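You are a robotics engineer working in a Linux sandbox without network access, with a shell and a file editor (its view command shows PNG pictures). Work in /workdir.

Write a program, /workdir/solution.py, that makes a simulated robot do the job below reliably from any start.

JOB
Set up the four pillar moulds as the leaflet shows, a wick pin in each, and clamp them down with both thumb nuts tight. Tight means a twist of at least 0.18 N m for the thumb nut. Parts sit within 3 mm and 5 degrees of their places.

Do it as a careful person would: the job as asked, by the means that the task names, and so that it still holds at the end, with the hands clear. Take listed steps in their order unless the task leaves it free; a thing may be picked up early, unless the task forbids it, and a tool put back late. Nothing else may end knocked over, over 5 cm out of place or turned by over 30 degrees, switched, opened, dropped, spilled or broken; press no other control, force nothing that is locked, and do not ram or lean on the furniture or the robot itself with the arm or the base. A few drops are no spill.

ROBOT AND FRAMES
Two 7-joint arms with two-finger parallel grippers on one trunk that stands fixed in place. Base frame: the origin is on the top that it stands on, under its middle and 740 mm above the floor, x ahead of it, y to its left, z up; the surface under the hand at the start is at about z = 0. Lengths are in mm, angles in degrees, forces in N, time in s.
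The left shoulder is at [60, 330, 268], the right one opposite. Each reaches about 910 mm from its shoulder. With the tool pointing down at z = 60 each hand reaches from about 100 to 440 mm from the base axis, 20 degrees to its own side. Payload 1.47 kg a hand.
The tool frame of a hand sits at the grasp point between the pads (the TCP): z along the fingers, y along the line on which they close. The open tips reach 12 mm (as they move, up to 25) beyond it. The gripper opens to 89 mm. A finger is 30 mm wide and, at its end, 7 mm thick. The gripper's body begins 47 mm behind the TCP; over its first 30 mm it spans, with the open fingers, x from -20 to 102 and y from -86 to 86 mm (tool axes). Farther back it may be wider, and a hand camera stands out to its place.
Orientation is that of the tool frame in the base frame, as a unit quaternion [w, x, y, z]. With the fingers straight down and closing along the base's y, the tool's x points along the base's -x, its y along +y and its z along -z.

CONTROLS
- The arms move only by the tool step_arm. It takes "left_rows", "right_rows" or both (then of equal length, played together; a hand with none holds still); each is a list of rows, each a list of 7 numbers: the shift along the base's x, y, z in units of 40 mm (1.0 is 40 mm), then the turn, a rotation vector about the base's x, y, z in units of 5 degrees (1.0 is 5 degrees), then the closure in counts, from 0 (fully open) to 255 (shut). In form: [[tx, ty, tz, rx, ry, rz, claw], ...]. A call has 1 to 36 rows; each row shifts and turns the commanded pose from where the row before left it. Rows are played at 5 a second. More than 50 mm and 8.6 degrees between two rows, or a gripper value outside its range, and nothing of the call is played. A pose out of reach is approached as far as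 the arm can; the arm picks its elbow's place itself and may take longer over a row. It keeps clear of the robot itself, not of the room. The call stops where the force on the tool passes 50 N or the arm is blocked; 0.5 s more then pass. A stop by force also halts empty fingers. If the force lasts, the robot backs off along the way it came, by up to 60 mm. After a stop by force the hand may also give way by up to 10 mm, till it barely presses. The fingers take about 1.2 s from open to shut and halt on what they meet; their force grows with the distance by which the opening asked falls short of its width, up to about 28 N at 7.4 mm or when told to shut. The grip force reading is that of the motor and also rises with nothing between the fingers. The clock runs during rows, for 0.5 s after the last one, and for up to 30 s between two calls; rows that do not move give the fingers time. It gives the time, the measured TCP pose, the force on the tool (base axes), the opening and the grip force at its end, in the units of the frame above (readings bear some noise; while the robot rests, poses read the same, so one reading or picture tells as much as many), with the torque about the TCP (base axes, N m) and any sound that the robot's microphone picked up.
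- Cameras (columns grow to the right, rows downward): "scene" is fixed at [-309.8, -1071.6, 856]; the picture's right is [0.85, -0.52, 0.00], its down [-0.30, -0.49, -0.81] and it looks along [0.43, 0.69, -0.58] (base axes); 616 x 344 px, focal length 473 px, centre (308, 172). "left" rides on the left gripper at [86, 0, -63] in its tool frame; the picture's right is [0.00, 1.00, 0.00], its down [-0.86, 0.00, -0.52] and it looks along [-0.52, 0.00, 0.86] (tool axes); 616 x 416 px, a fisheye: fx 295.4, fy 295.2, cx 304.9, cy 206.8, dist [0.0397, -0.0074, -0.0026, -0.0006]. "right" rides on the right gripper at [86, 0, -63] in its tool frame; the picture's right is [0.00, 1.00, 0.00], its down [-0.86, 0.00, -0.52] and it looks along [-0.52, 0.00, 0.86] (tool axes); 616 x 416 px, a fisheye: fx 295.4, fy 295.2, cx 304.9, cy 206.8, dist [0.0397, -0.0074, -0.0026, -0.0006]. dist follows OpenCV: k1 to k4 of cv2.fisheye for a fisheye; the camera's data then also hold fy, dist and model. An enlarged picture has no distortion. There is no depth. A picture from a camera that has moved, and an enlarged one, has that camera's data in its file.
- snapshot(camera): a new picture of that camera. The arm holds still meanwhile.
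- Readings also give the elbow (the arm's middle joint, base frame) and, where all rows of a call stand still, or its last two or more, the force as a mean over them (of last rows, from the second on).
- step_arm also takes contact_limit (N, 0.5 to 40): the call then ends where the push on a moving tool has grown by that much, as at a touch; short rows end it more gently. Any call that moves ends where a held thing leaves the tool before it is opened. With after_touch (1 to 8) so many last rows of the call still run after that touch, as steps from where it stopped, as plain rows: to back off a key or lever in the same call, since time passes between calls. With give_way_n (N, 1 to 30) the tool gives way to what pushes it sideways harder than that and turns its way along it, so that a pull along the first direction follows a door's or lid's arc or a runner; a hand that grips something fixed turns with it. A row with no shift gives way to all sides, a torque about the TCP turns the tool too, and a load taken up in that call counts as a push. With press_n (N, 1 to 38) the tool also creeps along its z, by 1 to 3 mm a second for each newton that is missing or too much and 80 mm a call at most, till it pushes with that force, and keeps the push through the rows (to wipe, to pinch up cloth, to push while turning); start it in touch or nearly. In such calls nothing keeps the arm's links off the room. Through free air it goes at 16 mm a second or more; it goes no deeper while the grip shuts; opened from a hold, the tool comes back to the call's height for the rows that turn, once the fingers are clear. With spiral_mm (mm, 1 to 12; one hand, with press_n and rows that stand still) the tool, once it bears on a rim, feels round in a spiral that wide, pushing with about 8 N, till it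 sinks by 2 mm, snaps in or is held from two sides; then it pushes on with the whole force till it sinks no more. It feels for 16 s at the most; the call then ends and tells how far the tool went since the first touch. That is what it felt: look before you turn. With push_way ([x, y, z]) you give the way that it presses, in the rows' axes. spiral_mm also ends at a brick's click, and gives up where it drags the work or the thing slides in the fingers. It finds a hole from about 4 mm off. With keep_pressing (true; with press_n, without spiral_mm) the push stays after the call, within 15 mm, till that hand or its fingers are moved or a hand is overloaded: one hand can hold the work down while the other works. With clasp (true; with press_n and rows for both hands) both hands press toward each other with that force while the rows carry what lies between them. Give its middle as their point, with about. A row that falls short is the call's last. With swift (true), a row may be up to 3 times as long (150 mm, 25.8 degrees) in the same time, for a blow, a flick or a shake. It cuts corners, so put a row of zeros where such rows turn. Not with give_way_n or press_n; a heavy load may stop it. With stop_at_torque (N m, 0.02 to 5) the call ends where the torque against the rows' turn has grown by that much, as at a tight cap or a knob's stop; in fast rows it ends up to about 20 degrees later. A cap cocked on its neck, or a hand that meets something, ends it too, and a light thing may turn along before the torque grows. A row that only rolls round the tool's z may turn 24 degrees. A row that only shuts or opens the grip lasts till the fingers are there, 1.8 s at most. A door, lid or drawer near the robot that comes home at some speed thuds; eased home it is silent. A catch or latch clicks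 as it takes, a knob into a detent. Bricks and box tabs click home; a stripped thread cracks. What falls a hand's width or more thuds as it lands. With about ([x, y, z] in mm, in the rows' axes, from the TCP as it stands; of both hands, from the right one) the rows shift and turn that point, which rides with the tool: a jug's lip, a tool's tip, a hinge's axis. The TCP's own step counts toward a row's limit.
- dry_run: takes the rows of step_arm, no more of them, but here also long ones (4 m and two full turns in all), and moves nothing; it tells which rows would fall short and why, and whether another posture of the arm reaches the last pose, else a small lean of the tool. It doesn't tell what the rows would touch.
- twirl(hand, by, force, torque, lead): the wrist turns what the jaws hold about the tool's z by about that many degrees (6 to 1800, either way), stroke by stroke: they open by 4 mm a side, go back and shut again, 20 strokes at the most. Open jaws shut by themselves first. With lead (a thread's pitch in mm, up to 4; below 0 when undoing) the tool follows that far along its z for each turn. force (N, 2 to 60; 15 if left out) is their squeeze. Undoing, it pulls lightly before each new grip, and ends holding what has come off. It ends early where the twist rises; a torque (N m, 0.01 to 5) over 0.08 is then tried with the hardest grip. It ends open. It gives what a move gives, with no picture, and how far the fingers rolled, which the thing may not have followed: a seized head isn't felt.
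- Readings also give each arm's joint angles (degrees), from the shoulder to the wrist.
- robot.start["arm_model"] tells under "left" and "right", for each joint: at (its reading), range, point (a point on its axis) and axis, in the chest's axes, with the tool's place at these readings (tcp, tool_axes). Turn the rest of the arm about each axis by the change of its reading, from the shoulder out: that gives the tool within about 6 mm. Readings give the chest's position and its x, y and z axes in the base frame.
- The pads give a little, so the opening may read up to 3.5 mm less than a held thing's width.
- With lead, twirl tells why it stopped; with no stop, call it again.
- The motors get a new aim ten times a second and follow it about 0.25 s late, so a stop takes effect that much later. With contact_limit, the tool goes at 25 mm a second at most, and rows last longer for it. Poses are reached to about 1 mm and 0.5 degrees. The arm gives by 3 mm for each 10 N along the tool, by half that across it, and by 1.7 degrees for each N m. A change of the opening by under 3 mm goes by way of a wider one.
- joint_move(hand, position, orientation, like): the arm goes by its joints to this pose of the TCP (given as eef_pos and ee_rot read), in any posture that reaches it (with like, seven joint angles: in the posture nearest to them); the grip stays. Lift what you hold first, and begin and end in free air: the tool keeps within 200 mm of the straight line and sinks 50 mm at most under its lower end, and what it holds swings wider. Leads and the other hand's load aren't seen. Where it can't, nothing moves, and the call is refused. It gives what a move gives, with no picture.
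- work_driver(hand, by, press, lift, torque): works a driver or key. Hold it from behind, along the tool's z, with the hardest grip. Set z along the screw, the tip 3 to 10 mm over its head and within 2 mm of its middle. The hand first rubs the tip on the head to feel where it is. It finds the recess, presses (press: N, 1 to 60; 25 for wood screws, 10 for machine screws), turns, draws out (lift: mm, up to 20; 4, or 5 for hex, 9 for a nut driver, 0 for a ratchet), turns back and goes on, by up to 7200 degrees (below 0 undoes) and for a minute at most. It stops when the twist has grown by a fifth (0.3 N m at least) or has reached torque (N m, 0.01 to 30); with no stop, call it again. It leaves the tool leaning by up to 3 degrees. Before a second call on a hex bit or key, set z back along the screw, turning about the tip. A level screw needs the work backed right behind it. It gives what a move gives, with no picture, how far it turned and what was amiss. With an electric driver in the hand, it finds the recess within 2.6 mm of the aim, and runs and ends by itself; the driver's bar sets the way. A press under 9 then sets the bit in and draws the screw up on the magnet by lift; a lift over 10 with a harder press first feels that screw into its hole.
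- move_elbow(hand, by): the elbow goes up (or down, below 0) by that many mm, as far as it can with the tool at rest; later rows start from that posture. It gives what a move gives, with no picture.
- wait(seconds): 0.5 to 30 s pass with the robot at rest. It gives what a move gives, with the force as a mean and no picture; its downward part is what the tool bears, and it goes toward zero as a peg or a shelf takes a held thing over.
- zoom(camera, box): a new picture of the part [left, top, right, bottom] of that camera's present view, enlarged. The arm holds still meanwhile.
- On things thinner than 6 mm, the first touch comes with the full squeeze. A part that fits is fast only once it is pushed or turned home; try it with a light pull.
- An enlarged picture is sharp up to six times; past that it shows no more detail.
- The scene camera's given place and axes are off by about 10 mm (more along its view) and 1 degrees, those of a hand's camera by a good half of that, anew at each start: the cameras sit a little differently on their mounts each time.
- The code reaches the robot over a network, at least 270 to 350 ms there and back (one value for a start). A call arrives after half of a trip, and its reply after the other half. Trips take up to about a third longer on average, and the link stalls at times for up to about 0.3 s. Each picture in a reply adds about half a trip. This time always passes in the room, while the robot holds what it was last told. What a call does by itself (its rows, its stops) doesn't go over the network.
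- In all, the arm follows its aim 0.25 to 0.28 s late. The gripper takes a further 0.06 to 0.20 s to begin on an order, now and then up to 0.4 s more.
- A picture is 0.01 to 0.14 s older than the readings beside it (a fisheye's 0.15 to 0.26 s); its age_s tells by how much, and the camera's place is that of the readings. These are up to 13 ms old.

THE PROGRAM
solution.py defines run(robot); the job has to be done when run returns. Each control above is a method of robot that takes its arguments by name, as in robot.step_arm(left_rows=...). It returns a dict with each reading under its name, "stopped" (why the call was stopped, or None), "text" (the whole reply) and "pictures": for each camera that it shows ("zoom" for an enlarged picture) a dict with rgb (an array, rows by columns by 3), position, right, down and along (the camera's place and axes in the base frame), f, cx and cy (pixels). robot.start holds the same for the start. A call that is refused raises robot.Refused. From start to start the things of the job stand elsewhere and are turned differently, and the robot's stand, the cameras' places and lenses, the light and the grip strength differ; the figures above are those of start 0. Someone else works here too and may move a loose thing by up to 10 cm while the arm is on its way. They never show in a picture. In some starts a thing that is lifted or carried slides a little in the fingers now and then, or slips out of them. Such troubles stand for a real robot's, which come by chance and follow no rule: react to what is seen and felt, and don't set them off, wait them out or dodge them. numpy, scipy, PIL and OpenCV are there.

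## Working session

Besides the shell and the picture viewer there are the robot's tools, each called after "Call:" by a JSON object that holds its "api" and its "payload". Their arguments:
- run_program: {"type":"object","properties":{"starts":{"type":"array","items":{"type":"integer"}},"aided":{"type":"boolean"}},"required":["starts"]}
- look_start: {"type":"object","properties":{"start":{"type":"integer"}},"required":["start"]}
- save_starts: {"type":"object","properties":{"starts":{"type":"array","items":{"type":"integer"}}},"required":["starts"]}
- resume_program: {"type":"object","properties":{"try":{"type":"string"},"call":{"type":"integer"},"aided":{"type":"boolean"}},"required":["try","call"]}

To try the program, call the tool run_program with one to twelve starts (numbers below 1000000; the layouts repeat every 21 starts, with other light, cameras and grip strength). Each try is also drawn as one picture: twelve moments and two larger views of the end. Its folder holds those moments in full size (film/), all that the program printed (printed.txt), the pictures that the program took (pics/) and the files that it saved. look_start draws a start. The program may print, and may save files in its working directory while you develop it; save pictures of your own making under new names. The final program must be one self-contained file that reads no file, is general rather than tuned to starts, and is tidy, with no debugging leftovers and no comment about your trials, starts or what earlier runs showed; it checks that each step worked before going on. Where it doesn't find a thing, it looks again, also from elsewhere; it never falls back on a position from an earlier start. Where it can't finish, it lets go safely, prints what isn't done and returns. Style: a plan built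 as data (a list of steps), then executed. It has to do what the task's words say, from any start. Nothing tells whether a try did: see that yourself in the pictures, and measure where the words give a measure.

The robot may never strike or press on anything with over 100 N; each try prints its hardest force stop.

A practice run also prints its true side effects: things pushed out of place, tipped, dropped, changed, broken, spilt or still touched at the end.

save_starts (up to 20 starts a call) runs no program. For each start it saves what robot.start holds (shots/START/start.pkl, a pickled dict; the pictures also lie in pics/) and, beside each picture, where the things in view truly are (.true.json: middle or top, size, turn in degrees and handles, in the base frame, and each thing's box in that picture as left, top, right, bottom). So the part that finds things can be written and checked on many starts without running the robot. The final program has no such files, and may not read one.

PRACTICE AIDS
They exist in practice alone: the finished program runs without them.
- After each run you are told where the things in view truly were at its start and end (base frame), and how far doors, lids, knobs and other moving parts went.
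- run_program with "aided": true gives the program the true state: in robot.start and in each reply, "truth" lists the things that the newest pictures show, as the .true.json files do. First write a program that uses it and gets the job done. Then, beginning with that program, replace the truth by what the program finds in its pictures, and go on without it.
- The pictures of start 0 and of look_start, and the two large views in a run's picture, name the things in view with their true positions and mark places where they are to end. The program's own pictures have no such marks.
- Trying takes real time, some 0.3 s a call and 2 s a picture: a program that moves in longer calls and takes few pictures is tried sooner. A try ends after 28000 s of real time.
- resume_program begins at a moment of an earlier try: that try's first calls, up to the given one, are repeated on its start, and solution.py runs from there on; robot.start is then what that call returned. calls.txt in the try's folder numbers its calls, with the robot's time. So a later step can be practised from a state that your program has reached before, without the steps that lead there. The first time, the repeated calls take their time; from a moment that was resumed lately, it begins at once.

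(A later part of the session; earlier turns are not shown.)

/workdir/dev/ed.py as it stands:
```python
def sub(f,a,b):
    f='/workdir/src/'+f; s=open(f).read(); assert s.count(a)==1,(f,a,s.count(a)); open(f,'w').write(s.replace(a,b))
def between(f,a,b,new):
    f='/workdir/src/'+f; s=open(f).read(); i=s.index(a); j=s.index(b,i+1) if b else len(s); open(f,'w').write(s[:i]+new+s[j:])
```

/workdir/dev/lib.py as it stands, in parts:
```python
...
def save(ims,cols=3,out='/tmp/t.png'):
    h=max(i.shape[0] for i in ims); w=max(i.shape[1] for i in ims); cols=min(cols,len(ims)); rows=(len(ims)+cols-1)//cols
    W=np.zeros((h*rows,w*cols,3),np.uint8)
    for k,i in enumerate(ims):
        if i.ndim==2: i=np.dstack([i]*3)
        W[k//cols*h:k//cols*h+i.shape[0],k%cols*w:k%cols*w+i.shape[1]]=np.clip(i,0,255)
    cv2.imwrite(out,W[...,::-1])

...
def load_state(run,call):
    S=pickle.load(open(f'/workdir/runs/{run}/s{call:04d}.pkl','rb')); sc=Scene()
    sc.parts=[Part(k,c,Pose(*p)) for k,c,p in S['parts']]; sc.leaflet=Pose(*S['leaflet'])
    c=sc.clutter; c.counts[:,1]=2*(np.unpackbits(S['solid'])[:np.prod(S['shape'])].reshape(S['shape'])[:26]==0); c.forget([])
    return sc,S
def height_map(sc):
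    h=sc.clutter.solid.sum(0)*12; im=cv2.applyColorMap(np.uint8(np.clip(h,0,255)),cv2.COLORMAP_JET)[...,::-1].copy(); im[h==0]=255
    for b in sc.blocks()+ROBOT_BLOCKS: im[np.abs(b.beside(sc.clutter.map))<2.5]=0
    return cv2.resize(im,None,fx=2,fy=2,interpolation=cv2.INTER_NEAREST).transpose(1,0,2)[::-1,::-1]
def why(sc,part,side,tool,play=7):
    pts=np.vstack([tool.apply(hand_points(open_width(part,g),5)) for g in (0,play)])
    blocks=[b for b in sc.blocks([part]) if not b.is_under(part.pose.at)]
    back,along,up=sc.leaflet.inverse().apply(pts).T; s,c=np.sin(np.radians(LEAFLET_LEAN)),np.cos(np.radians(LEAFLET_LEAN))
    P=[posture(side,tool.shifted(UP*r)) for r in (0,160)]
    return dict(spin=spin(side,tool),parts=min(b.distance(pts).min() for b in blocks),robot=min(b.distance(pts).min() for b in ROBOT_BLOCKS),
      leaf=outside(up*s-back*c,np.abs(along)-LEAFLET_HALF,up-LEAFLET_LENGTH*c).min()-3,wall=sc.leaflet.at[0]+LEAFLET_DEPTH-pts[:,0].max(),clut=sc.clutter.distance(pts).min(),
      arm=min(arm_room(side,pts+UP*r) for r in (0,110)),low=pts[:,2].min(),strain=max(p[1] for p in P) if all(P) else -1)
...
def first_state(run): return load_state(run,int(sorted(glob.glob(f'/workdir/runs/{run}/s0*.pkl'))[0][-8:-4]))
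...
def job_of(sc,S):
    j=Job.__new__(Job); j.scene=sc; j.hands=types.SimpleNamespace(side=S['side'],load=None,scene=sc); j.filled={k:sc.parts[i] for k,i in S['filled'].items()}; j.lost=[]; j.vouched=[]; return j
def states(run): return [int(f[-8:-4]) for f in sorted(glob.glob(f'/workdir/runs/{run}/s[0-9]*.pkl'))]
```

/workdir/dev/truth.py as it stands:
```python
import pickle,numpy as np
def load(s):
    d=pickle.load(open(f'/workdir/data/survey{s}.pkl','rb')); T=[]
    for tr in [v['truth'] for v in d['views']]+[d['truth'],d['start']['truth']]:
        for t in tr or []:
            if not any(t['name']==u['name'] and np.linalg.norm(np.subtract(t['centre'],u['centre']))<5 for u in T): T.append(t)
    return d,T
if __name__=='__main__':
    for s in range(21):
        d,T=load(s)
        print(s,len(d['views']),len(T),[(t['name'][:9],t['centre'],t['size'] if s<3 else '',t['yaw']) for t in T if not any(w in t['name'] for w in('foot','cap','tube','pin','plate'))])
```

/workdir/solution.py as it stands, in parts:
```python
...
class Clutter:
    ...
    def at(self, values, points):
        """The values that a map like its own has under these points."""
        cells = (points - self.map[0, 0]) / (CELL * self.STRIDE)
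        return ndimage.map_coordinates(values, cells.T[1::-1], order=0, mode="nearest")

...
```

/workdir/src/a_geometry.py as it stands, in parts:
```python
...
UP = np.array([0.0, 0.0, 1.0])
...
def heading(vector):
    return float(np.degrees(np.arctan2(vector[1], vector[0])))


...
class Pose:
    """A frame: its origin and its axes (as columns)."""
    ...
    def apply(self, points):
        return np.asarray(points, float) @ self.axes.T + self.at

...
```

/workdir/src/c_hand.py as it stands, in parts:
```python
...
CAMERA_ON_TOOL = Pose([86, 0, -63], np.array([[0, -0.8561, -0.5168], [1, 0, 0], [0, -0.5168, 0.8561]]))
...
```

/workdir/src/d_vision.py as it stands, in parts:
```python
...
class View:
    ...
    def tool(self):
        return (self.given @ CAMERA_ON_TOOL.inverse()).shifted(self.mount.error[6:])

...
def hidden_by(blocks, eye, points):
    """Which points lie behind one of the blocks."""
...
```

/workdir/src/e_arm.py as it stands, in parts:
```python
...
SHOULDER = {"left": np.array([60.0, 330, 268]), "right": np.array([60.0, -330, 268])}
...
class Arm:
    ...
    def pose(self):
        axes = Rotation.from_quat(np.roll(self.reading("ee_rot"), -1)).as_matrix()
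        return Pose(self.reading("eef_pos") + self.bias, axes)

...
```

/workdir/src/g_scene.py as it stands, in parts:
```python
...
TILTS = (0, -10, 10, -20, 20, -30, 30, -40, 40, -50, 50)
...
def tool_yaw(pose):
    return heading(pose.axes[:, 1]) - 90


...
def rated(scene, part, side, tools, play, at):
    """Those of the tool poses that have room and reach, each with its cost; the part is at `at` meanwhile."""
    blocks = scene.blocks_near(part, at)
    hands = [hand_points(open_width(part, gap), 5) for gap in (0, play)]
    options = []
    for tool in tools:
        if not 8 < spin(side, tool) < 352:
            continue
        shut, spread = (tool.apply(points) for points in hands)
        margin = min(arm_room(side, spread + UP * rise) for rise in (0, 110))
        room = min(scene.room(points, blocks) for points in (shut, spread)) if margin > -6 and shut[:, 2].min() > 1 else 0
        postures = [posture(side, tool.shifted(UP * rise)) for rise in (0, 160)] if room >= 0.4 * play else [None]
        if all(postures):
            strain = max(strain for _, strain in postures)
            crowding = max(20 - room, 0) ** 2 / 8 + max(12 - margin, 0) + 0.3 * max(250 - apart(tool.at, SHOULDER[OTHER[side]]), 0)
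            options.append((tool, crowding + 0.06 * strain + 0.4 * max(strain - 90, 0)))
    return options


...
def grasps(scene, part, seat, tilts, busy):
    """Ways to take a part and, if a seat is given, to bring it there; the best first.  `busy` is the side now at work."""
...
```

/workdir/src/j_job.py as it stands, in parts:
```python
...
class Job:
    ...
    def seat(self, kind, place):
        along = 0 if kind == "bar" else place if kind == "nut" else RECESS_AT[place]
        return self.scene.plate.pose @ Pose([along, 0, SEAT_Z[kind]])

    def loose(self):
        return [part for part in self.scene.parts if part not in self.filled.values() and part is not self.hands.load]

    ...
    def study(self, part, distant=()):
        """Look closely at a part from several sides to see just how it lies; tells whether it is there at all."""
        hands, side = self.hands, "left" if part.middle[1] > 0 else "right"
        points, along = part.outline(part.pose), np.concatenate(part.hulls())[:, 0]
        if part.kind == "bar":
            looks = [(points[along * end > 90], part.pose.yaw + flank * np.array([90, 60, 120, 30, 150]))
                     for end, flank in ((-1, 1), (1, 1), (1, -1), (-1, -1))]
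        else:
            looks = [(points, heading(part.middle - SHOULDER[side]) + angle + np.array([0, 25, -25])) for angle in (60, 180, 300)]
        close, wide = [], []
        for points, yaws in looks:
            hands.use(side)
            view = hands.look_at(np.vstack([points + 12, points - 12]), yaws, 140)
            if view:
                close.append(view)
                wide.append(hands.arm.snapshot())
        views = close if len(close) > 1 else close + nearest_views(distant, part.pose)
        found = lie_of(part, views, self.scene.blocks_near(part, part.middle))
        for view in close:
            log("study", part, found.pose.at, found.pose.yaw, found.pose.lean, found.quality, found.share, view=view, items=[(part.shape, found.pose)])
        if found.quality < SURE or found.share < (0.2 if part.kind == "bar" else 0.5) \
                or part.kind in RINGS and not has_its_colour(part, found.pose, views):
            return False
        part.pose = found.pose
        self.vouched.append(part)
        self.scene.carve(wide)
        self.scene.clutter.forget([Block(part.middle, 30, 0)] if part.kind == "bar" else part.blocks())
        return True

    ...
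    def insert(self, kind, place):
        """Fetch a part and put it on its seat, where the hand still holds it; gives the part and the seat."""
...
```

View /tmp/t.png

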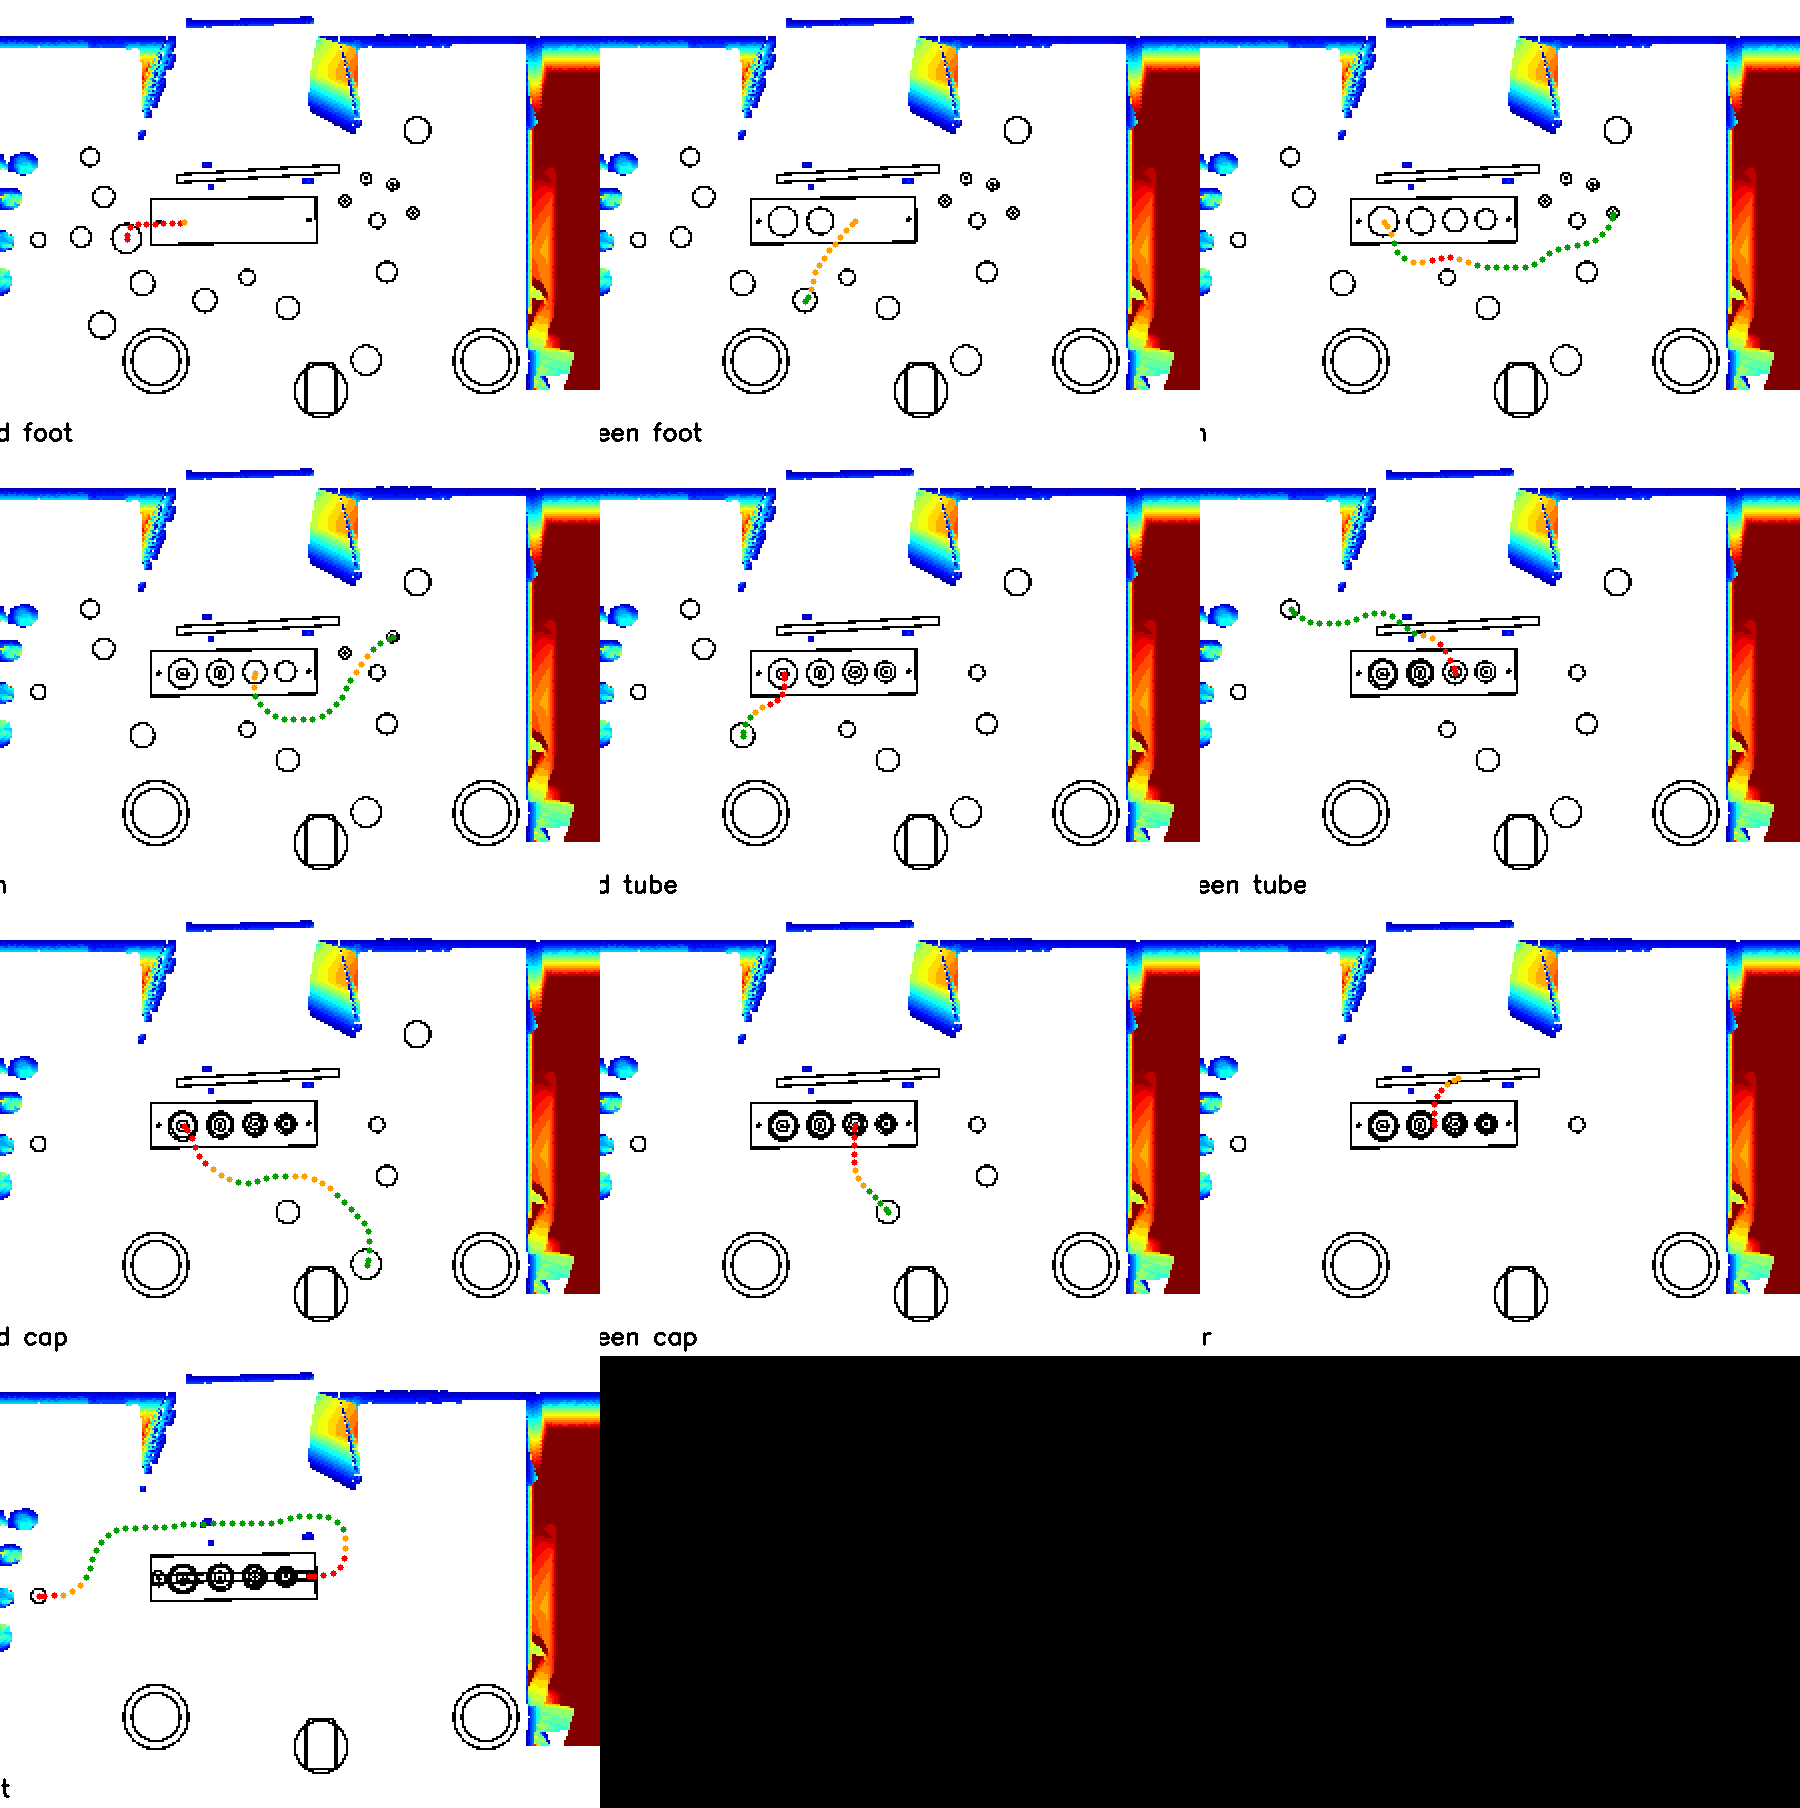

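```bash
cd /workdir; for f in runs/02[02]_*/log.txt; do grep -v "^dry\|^station\|^close" $f | grep -B2 -m2 "TROUBLE.*not where" | cut -c1-90 | tr '\n' '|' | sed "s#^#$(echo $f | cut -d/ -f2) #"; echo; done | grep -v '^$' | cut -c1-420
```

```text
020_start1 see green foot [-0.48  0.1   0.  ] 1.0 [038]|see green foot [1.95 2.12 0.  ] 0.01 [039]|TROUBLE the green foot is not where it was |--|== nut left 0.72 -110.0 0.0 1230.2 |gauge 130.75 0.14 [134]|TROUBLE the nut is not where it was |
020_start25 see yellow foot [0.65 0.37 0.  ] 0.96 [030]|see yellow foot [ 5.49 -0.65  0.  ] 0.04 [031]|TROUBLE the yellow foot is not where it was |
020_start29 see blue cap [0.82 0.27 0.  ] 0.97 [113]|see blue cap [ 0.47 -0.5   0.  ] 0.5 [114]|TROUBLE the blue cap is not where it was |--|twirl 900 900.0 None None [ 93.72 141.94 162.56] 41.1 1485.8 |gauge 129.34 0.32 [152]|TROUBLE the nut is not where it was |
020_start32 see red foot [ 0.57 -0.25  0.  ] 0.99 [025]|see red foot [-3.39 -6.83  0.  ] 0.12 [026]|TROUBLE the red foot is not where it was |--|twirl 900 900.0 None None [300.14 138.49 162.41] 43.8 1130.1 |gauge 130.31 0.32 [136]|TROUBLE the nut is not where it was |
020_start33 check [ 0.75 -1.28 -2.44] 0.66 0.36 [062]|check [-1.34  0.63 -6.29] 0.65 0.64 [063]|TROUBLE the pin is not where it was |--|check [9.03 0.71 0.67] 1.17 0.36 [079]|check [8.75 2.24 1.43] 1.28 0.49 [080]|TROUBLE the pin is not where it was |
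020_start35 twirl 900 900.0 None None [319.61 325.51 162.2 ] 41.2 1029.4 |gauge 130.03 0.39 [117]|TROUBLE the nut is not where it was |--|twirl 900 900.0 None None [319.01 325.51 162.  ] 41.1 1105.7 |gauge 127.68 0.39 [118]|TROUBLE the nut is not where it was |
020_start42 == nut right 2.88 -70.0 0.0 1315.1 |gauge 128.03 0.26 [131]|TROUBLE the nut is not where it was |
022_start37 == red tube left 12.89 -70.0 10.0 534.9 [-32.  28.  30.  99.  -5.  54. 107.] |see red tube [-4.48 -6.46  0.  ] 0.06 [061]|TROUBLE the red tube is not where it was |
022_start38 see yellow foot [1.23 0.46 0.  ] 0.97 [030]|see yellow foot [-6.55 -0.34  0.  ] 0.08 [031]|TROUBLE the yellow foot is not where it was |--|== pin right 3.65 50.0 0.0 601.6 [-53. -27.  65. 143.  31.  54. 120.] |see pin [ 0.26 -3.8   0.  ] 0.04 [073]|TROUBLE the pin is not where it was |
022_start39 see blue foot [0.04 0.64 0.  ] 0.97 [040]|see blue foot [-2.37  2.51  0.  ] 0.01 [041]|TROUBLE the blue foot is not where it was |
022_start44 see bar [0.04 0.   1.06] 0.69 [121]|see bar [ -0.48  -0.04 -13.63] 0.51 [122]|TROUBLE the bar is not where it was |--|see bar [-0.01 -0.   -0.23] 0.83 [133]|see bar [0.11 0.   4.76] 0.49 [134]|TROUBLE the bar is not where it was |
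022_start50 see yellow cap [ 0.14 -0.17  0.  ] 0.91 [100]|see yellow cap [ 0.3  -5.99  0.  ] 0.0 [101]|TROUBLE the yellow cap is not where it was |
```

```bash
cd /workdir; (for r in 022_start37 022_start41 022_start44 022_start50; do python3 dev/ways.py $r | grep -v " low " | sed "s/^/$r /"; done) > /tmp/a.txt 2>&1 & (for r in 022_start39 022_start40 022_start54 020_start27 022_start48; do python3 dev/ways.py $r | grep -v " low " | sed "s/^/$r /"; done) > /tmp/b.txt 2>&1; wait; cat /tmp/a.txt /tmp/b.txt | cut -c1-260
```

```text
022_start37 STEP screw on the nut at the blue end ca no grasp
022_start44 STEP set in the bar call 570 t=1002
022_start44  no grasp
022_start44 STEP set in the bar call 624 t=1109
022_start44  no grasp
022_start44 STEP set in the bar call 671 t=1220
022_start44  no grasp
022_start44 STEP set in the bar call 724 t=1343
022_start44  no grasp
022_start44 STEP set in the bar call 815 t=1559
022_start44  no grasp
022_start44 STEP set in the bar call 866 t=1681
022_start44  no grasp
022_start40 STEP set in the bar call 466 t=852
022_start40  no grasp
022_start54 red foot     left 20 ARC 22 0.1 z [ 49  49  49  49  49  49  53  69  83 127 148] (0, np.float64(236.67958018873753), 10.485850397327852)
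020_start27 STEP screw on the nut at the blue end ca no grasp
020_start27 STEP screw on the nut at the blue end ca no grasp
020_start27 STEP screw on the nut at the blue end ca no grasp
020_start27 STEP screw on the nut at the blue end ca no grasp
020_start27 STEP screw on the nut at the blue end ca no grasp
020_start27 STEP screw on the nut at the blue end ca no grasp
```

```bash
cd /workdir; cat > /tmp/t5.py <<'EOF'
exec(open('/workdir/dev/lib.py').read())
def show(tag,sc,p,seat=None,tilts=TILTS):
    t=time.time(); G=grasps(sc,p,seat,tilts,'left'); print(tag,p,p.middle,[(g.side,round(g.cost),g.play,round(180-g.pick.lean),round(tool_yaw(g.pick))) for g in G[:5]],round(time.time()-t,1)); return G
sc,S=load_state('020_start27',states('020_start27')[-1]); j=job_of(sc,S)
n=[p for p in j.loose() if p.kind=='nut'][0]; print(sc.leaflet.at,sc.leaflet.yaw); G=show('27',sc,n)
for g in G[:2]: print(why(sc,n,g.side,g.pick,g.play))
im=[height_map(sc)]
for c in (states('022_start48')[0],states('022_start48')[-1]):
    sc,S=load_state('022_start48',c); j=job_of(sc,S); n=max([p for p in j.loose() if p.kind=='nut'],key=lambda p:p.pose.at[0]); print(sc.leaflet.at); show('48',sc,n)
im.append(height_map(sc))
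sc,S=first_state('022_start44'); j=job_of(sc,S); p=[p for p in sc.parts if str(p)=='green foot'][0]; p.pose=Pose([-44,162,0]); G=show('65',sc,p); show('65',sc,p,j.seat('foot','green'),(0,-10,10,-20,20)); im.append(height_map(sc))
sc,S=first_state('020_start35'); j=job_of(sc,S); p=[p for p in sc.parts if str(p)=='green foot'][0]; print(p.pose.at); p.pose=Pose([269,511,0]); G=show('77',sc,p,j.seat('foot','green'),(0,-10,10,-20,20)); im.append(height_map(sc))
for g in G[:2]: print(why(sc,p,g.side,g.pick,g.play), g.pick.apply(CAMERA_ON_TOOL.at))
save(im,2)
EOF
python3 /tmp/t5.py
```

```text
[549.6  113.86   0.  ] 1.3687250731273415
27 nut [660.2  367.07   8.4 ] [] 4.8
[550.2  115.08   0.  ]
48 nut [661.1  368.16   8.4 ] [('left', 84, 3, 20, -70)] 5.4
[550.2  115.08   0.  ]
48 nut [661.1  368.16   8.4 ] [('left', 24, 7, 20, -90), ('left', 41, 7, 20, -60)] 1.8
65 green foot [-44. 162.  10.] [('left', 9, 7, 10, 50), ('left', 9, 7, 10, 80), ('left', 10, 7, 10, 20), ('left', 10, 7, 10, -80), ('left', 10, 7, 10, -160)] 1.1
65 green foot [-44. 162.  10.] [('left', 9, 7, 10, 70), ('left', 10, 7, 10, 40), ('left', 11, 7, 10, -160), ('left', 11, 7, 10, -80), ('left', 11, 7, 10, 10)] 1.9
[303.67 569.     0.  ]
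77 green foot [269. 511.  10.] [('left', 12, 7, 10, -250), ('left', 21, 7, 10, 80), ('left', 25, 7, 0, -70), ('left', 40, 7, 10, -40), ('left', 41, 7, 10, -220)] 1.4
{'spin': 68.5304512305263, 'parts': np.float64(17.494502786348193), 'robot': np.float64(160.16595287158447), 'leaf': np.float64(233.5600147485683), 'wall': np.float64(350.66541512561594), 'clut': np.float64(25.677727665951174), 'arm': np.float64(128.42383799006467), 'low': np.float64(8.393923101204887), 'strain': 21.40797733027588} [293.2  444.5  111.09]
{'spin': 38.719314744974014, 'parts': np.float64(10.685897331930498), 'robot': np.float64(156.80188651402457), 'leaf': np.float64(229.36392935071646), 'wall': np.float64(342.5834495349198), 'clut': np.float64(33.38926652820592), 'arm': np.float64(124.80188651402457), 'low': np.float64(8.393923101204887), 'strain': 14.813547368707813} [256.71 441.31 111.09]
```

View /tmp/t.png

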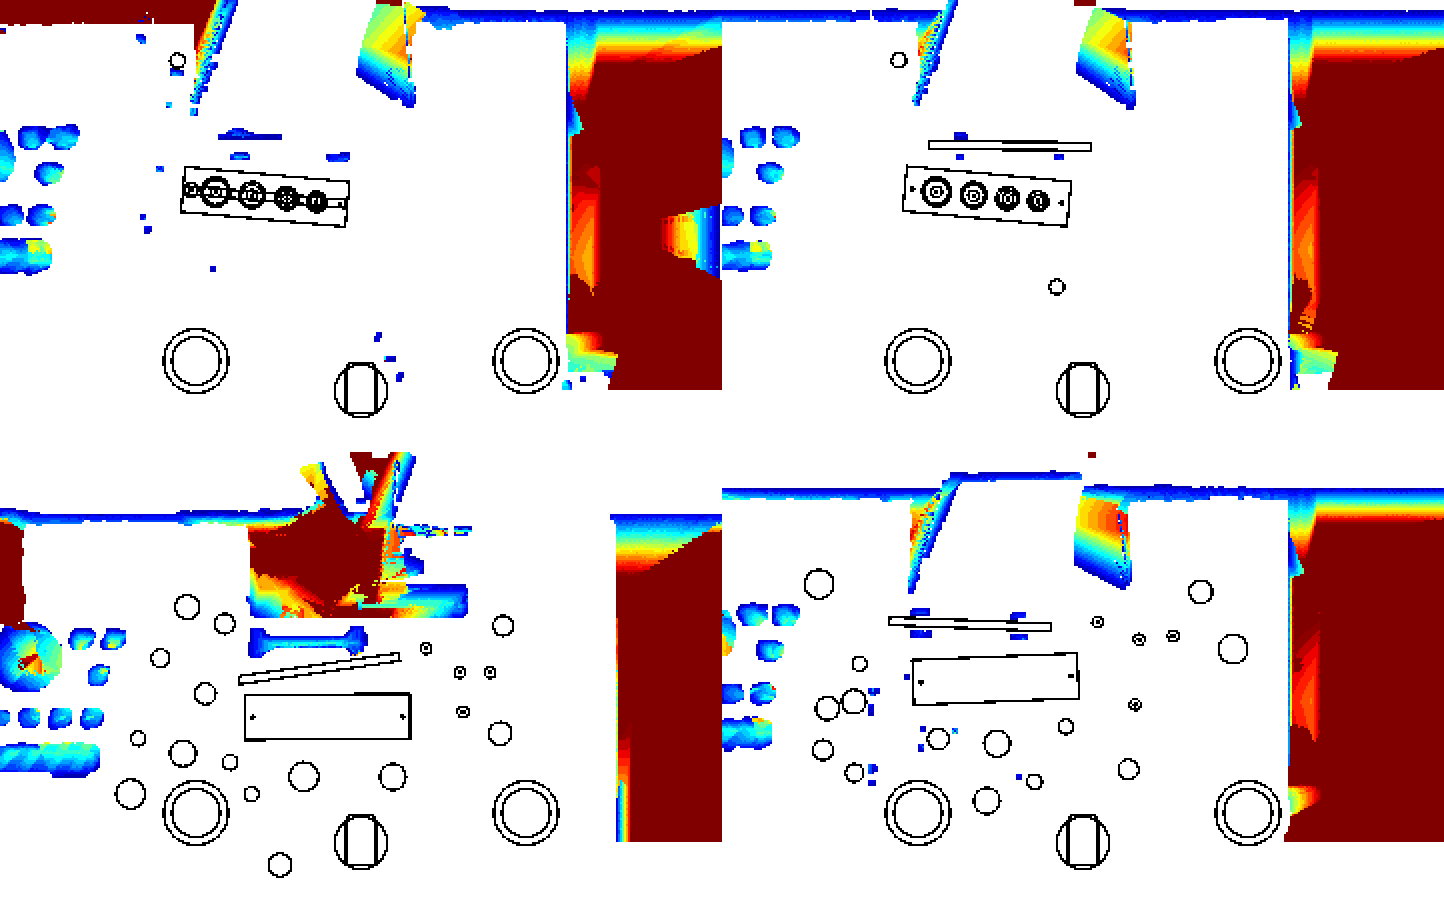

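```bash
cd /workdir; cat > /tmp/e6.py <<'EOF'
import sys; sys.path.insert(0,'dev')
from ed import *
sub('g_scene.py','''            options.append((tool, crowding + 0.06 * strain + 0.4 * max(strain - 90, 0)))''','''            hidden = hidden_by(blocks, tool.apply(CAMERA_ON_TOOL.at) + UP * 20, np.array([at + UP * 10]))[0]
            options.append((tool, crowding + 12 * hidden + 0.06 * strain + 0.4 * max(strain - 90, 0)))''')
sub('j_job.py','''heading(part.middle - SHOULDER[side]) + angle + np.array([0, 25, -25])) for angle in (60, 180, 300)]
''','''heading(part.middle - SHOULDER[side]) + angle + np.array([0, 25, -25]))
                     for angle in np.array([60, 180, 300]) + (0, 40, -40)[self.vouched.count(part) % 3]]
''')
EOF
python3 /tmp/e6.py; cat dev/fall.py; grep -h "^study\|^likely" runs/021_*/log.txt | head -5
```

```text
exec(open('/workdir/dev/lib.py').read())
import re
ims=[]
for s in sys.argv[2:]:
    run='021_start'+s; f=sorted(glob.glob(f'/workdir/runs/{run}/s0*.pkl'))
    sc0,S0=load_state(run,int(f[0][-8:-4])); sc,S=load_state(run,int(f[-1][-8:-4]))
    L=open(f'/workdir/runs/{run}/log.txt').read().split('\n'); last=max(i for i,l in enumerate(L) if l.startswith('STEP'))
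    num=lambda l:int(l.split('[')[-1].split(']')[0])
    wide=[getv(run,num(l))[0] for l in L[last:] if l.startswith('station')]
    drops=[]
    for i,l in enumerate(L):
        if l.startswith('dropped'):
            spot=np.array([float(x) for x in re.findall(r'\[(.*?)\]',l)[0].split()])
            part=min(sc.parts,key=lambda p:apart(p.pose.at,spot)+1000*(not l.startswith('dropped '+str(p))))
            close=[]
            for m in L[i+1:]:
                if m.startswith('fallen'): close.append(getv(run,num(m))[0])
                elif m.startswith(('dropped','STEP','==')): break
            drops.append((part,spot,close,'True' in l))
    others=[p for p in sc.parts if p not in [d[0] for d in drops]]
    free=(clear_of_leaflet(sc.leaflet,MAP)>14)&(sc.clutter.distance(MAP.reshape(-1,3)).reshape(MAP.shape[:2])>2)
    for part,spot,close,flip in drops:
        t=time.time(); poses=likely_poses(part,wide,others,free); t1=time.time()-t
        out=[];best=None
        for k,pose in enumerate(poses[:4]):
            part.pose=pose; V=[v for v in close if v.shows(v.project(part.middle[None]))[0]]
            if len(V)>=2:
                t=time.time(); r=lie_of(part,V,[b for p in others for b in p.blocks()]); out.append(f'#{k} {part.middle_at(r.pose).round()} lean {r.pose.lean:.0f} q {r.quality:.2f} sh {r.share:.2f} {time.time()-t:.0f}s')
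                if best is None or r.quality>best[0].quality: best=(r,V[0])
            else: out.append(f'#{k} ({part.middle[:2].round()} {pose.lean:.0f})')
        print(s,part,'flip'*flip,spot[:2].round(),f'{t1:.0f}s',*out,sep=' | ',flush=True)
        v=best[1] if best else close[0] if close else wide[0]
        im=cv2.resize(overlay(v,[(part.shape,best[0].pose)] if best else []),(308,308)); cv2.putText(im,f'{s} {part}',(5,20),0,.6,(255,255,0),2); ims.append(im)
save(ims,6,sys.argv[1])
study [473.21 122.48  13.7 ] 81.81 0.17 [0.5, 0.98, 0.56, 0.57, 0.45, 0.51, 0.42, 0.34] [025]
study [473.21 122.48  13.7 ] 81.81 0.17 [0.5, 0.98, 0.56, 0.57, 0.45, 0.51, 0.42, 0.34] [026]
study [473.21 122.48  13.7 ] 81.81 0.17 [0.5, 0.98, 0.56, 0.57, 0.45, 0.51, 0.42, 0.34] [027]
study [473.21 122.48  13.7 ] 81.81 0.17 [0.5, 0.98, 0.56, 0.57, 0.45, 0.51, 0.42, 0.34] [028]
study [504.36  89.12  14.11] 88.23 0.33 [0.55, 0.98, 0.51, 0.49, 0.37, 0.49, 0.32, 0.31] [025]
```

```bash
cd /workdir; ls; ls runs; wc -l src/*.py; cat dev/build.sh; cat dev/modes.py; cat dev/x_mix.py; df -h /workdir | tail -1
```

```text
__pycache__
bak
data
dev
pics
runs
shots
solution.py
src
start0
002_start1
004_start1
005_start1
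006_start1
007_start3
008_start0
009_start1
009_start2
009_start3
009_start4
009_start5
009_start6
009_start7
009_start8
010_start10
010_start11
010_start12
010_start13
010_start14
010_start15
010_start16
010_start17
010_start18
010_start19
010_start20
010_start9
011_start1
012_start1
012_start10
012_start15
012_start7
013_start1
014_start1
015_start1
015_start2
015_start3
015_start4
016_start1
017_start1
018_start1
018_start10
018_start15
018_start7
019_start7
020_start1
020_start24
020_start25
020_start26
020_start27
020_start29
020_start30
020_start32
020_start33
020_start34
020_start35
020_start42
021_start16
021_start17
021_start18
021_start2
021_start20
022_start37
022_start38
022_start39
022_start40
022_start41
022_start43
022_start44
022_start46
022_start47
022_start48
022_start50
022_start54
   153 src/a_geometry.py
   246 src/b_kit.py
    42 src/c_hand.py
   247 src/d_vision.py
   214 src/e_arm.py
   327 src/f_survey.py
   297 src/g_scene.py
   286 src/h_hands.py
    77 src/i_survey.py
   406 src/j_job.py
    85 src/k_plan.py
  2380 total
#!/bin/bash
# usage: build.sh [extra.py]  -> solution.py = src/*.py (+ extra)
cd /workdir; cat src/*.py $@ > solution.py; python3 -m py_compile solution.py && wc -l solution.py
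MODES={70:("drop",["pin","bar","tube","cap","pin","nut"]),73:("drop",["pin","foot","nut","pin","bar","tube"]),
 66:("inj",[("pin",None),("cap","green")]),72:("inj",[("tube","yellow"),("nut",None)]),74:("inj",[("foot","green"),("bar",None)]),79:("inj",[("pin",None),("tube","green")])}
import os,traceback
INJECT=[]; RNG=np.random.default_rng(0)
_travel=Hands.travel
def _dropping(self,goal):
    if self.load and INJECT and INJECT[0][0]==self.load.kind and (INJECT[0][1] in (None,self.load.colour)):
        INJECT.pop(0); arm=self.arm; poses=self.route(goal)
        if poses:
            rows=arm.rows_along(poses); k=int(RNG.integers(1,max(len(rows)-2,2))); rows=[list(r) for r in rows[:k+2]]
            for r in rows[k:]: r[6]=float(max(0,(FULL_OPENING-self.load.width-25)/CLAW_STEP))
            arm.play(rows); arm.still(2) if False else None
            arm.play([[0,0,0,0,0,0,rows[-1][6]]]*2); arm.set_fingers(0)
            log("INJECT",self.load,self.load_pose.at,k,len(poses),arm.opening)
            raise Trouble("dropped on purpose")
    _travel(self,goal)
Hands.travel=_dropping
def drop_tests(job,kinds):
    hands,sc=job.hands,job.scene
    for kind in kinds:
        colour=COLOURS[RNG.integers(4)]; place={"nut":STUD_AT,"bar":None}.get(kind,colour)
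        INJECT[:]=[(kind,None)]; trouble=None; part=None; log("STEP drop",kind,colour,job=job)
        try:
          for n in range(7):
            try:
                if trouble:
                    job.recover(trouble); trouble=None
                if part is None or INJECT:
                    seat=job.seat(kind,place); drop=job.fetch(kind,colour,seat); part=hands.load
                    hands.travel(hands.tool_for(seat,drop).shifted(UP*(152-seat.at[2])))
                else:
                    log("STEP regain",part,part.pose.at,part.pose.lean,job=job)
                    for _ in range(6):
                        if part.upright and sc.plate.blocks()[0].beside(part.outline(part.pose)).min()>=0: break
                        job.shift([part]); 
                        if kind=="bar" and not job.study(part): raise Astray(part)
                    if not job.study(part) or not part.upright: raise Astray(part)
                    log("RESULT ok",part,n); job.vouched.clear(); break
            except Trouble as t:
                log("TROUBLE",t); trouble=t
          else: raise Stuck("too many")
        except Stuck as t:
            log("RESULT fail",part,t,job=job)
            if hands.load: return
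            job.lost.clear()
            if part: sc.parts.remove(part)
_work=work
def work(job,plan):
    global RNG
    start=int(os.getcwd().split('start')[-1]); RNG=np.random.default_rng(start)
    mode=MODES.get(start); log("MODE",start,mode)
    if mode and mode[0]=="drop": return drop_tests(job,mode[1])
    if mode: INJECT[:]=mode[1]
    _work(job,plan)
/dev/vda        252G  2.3G   79G   3% /
```

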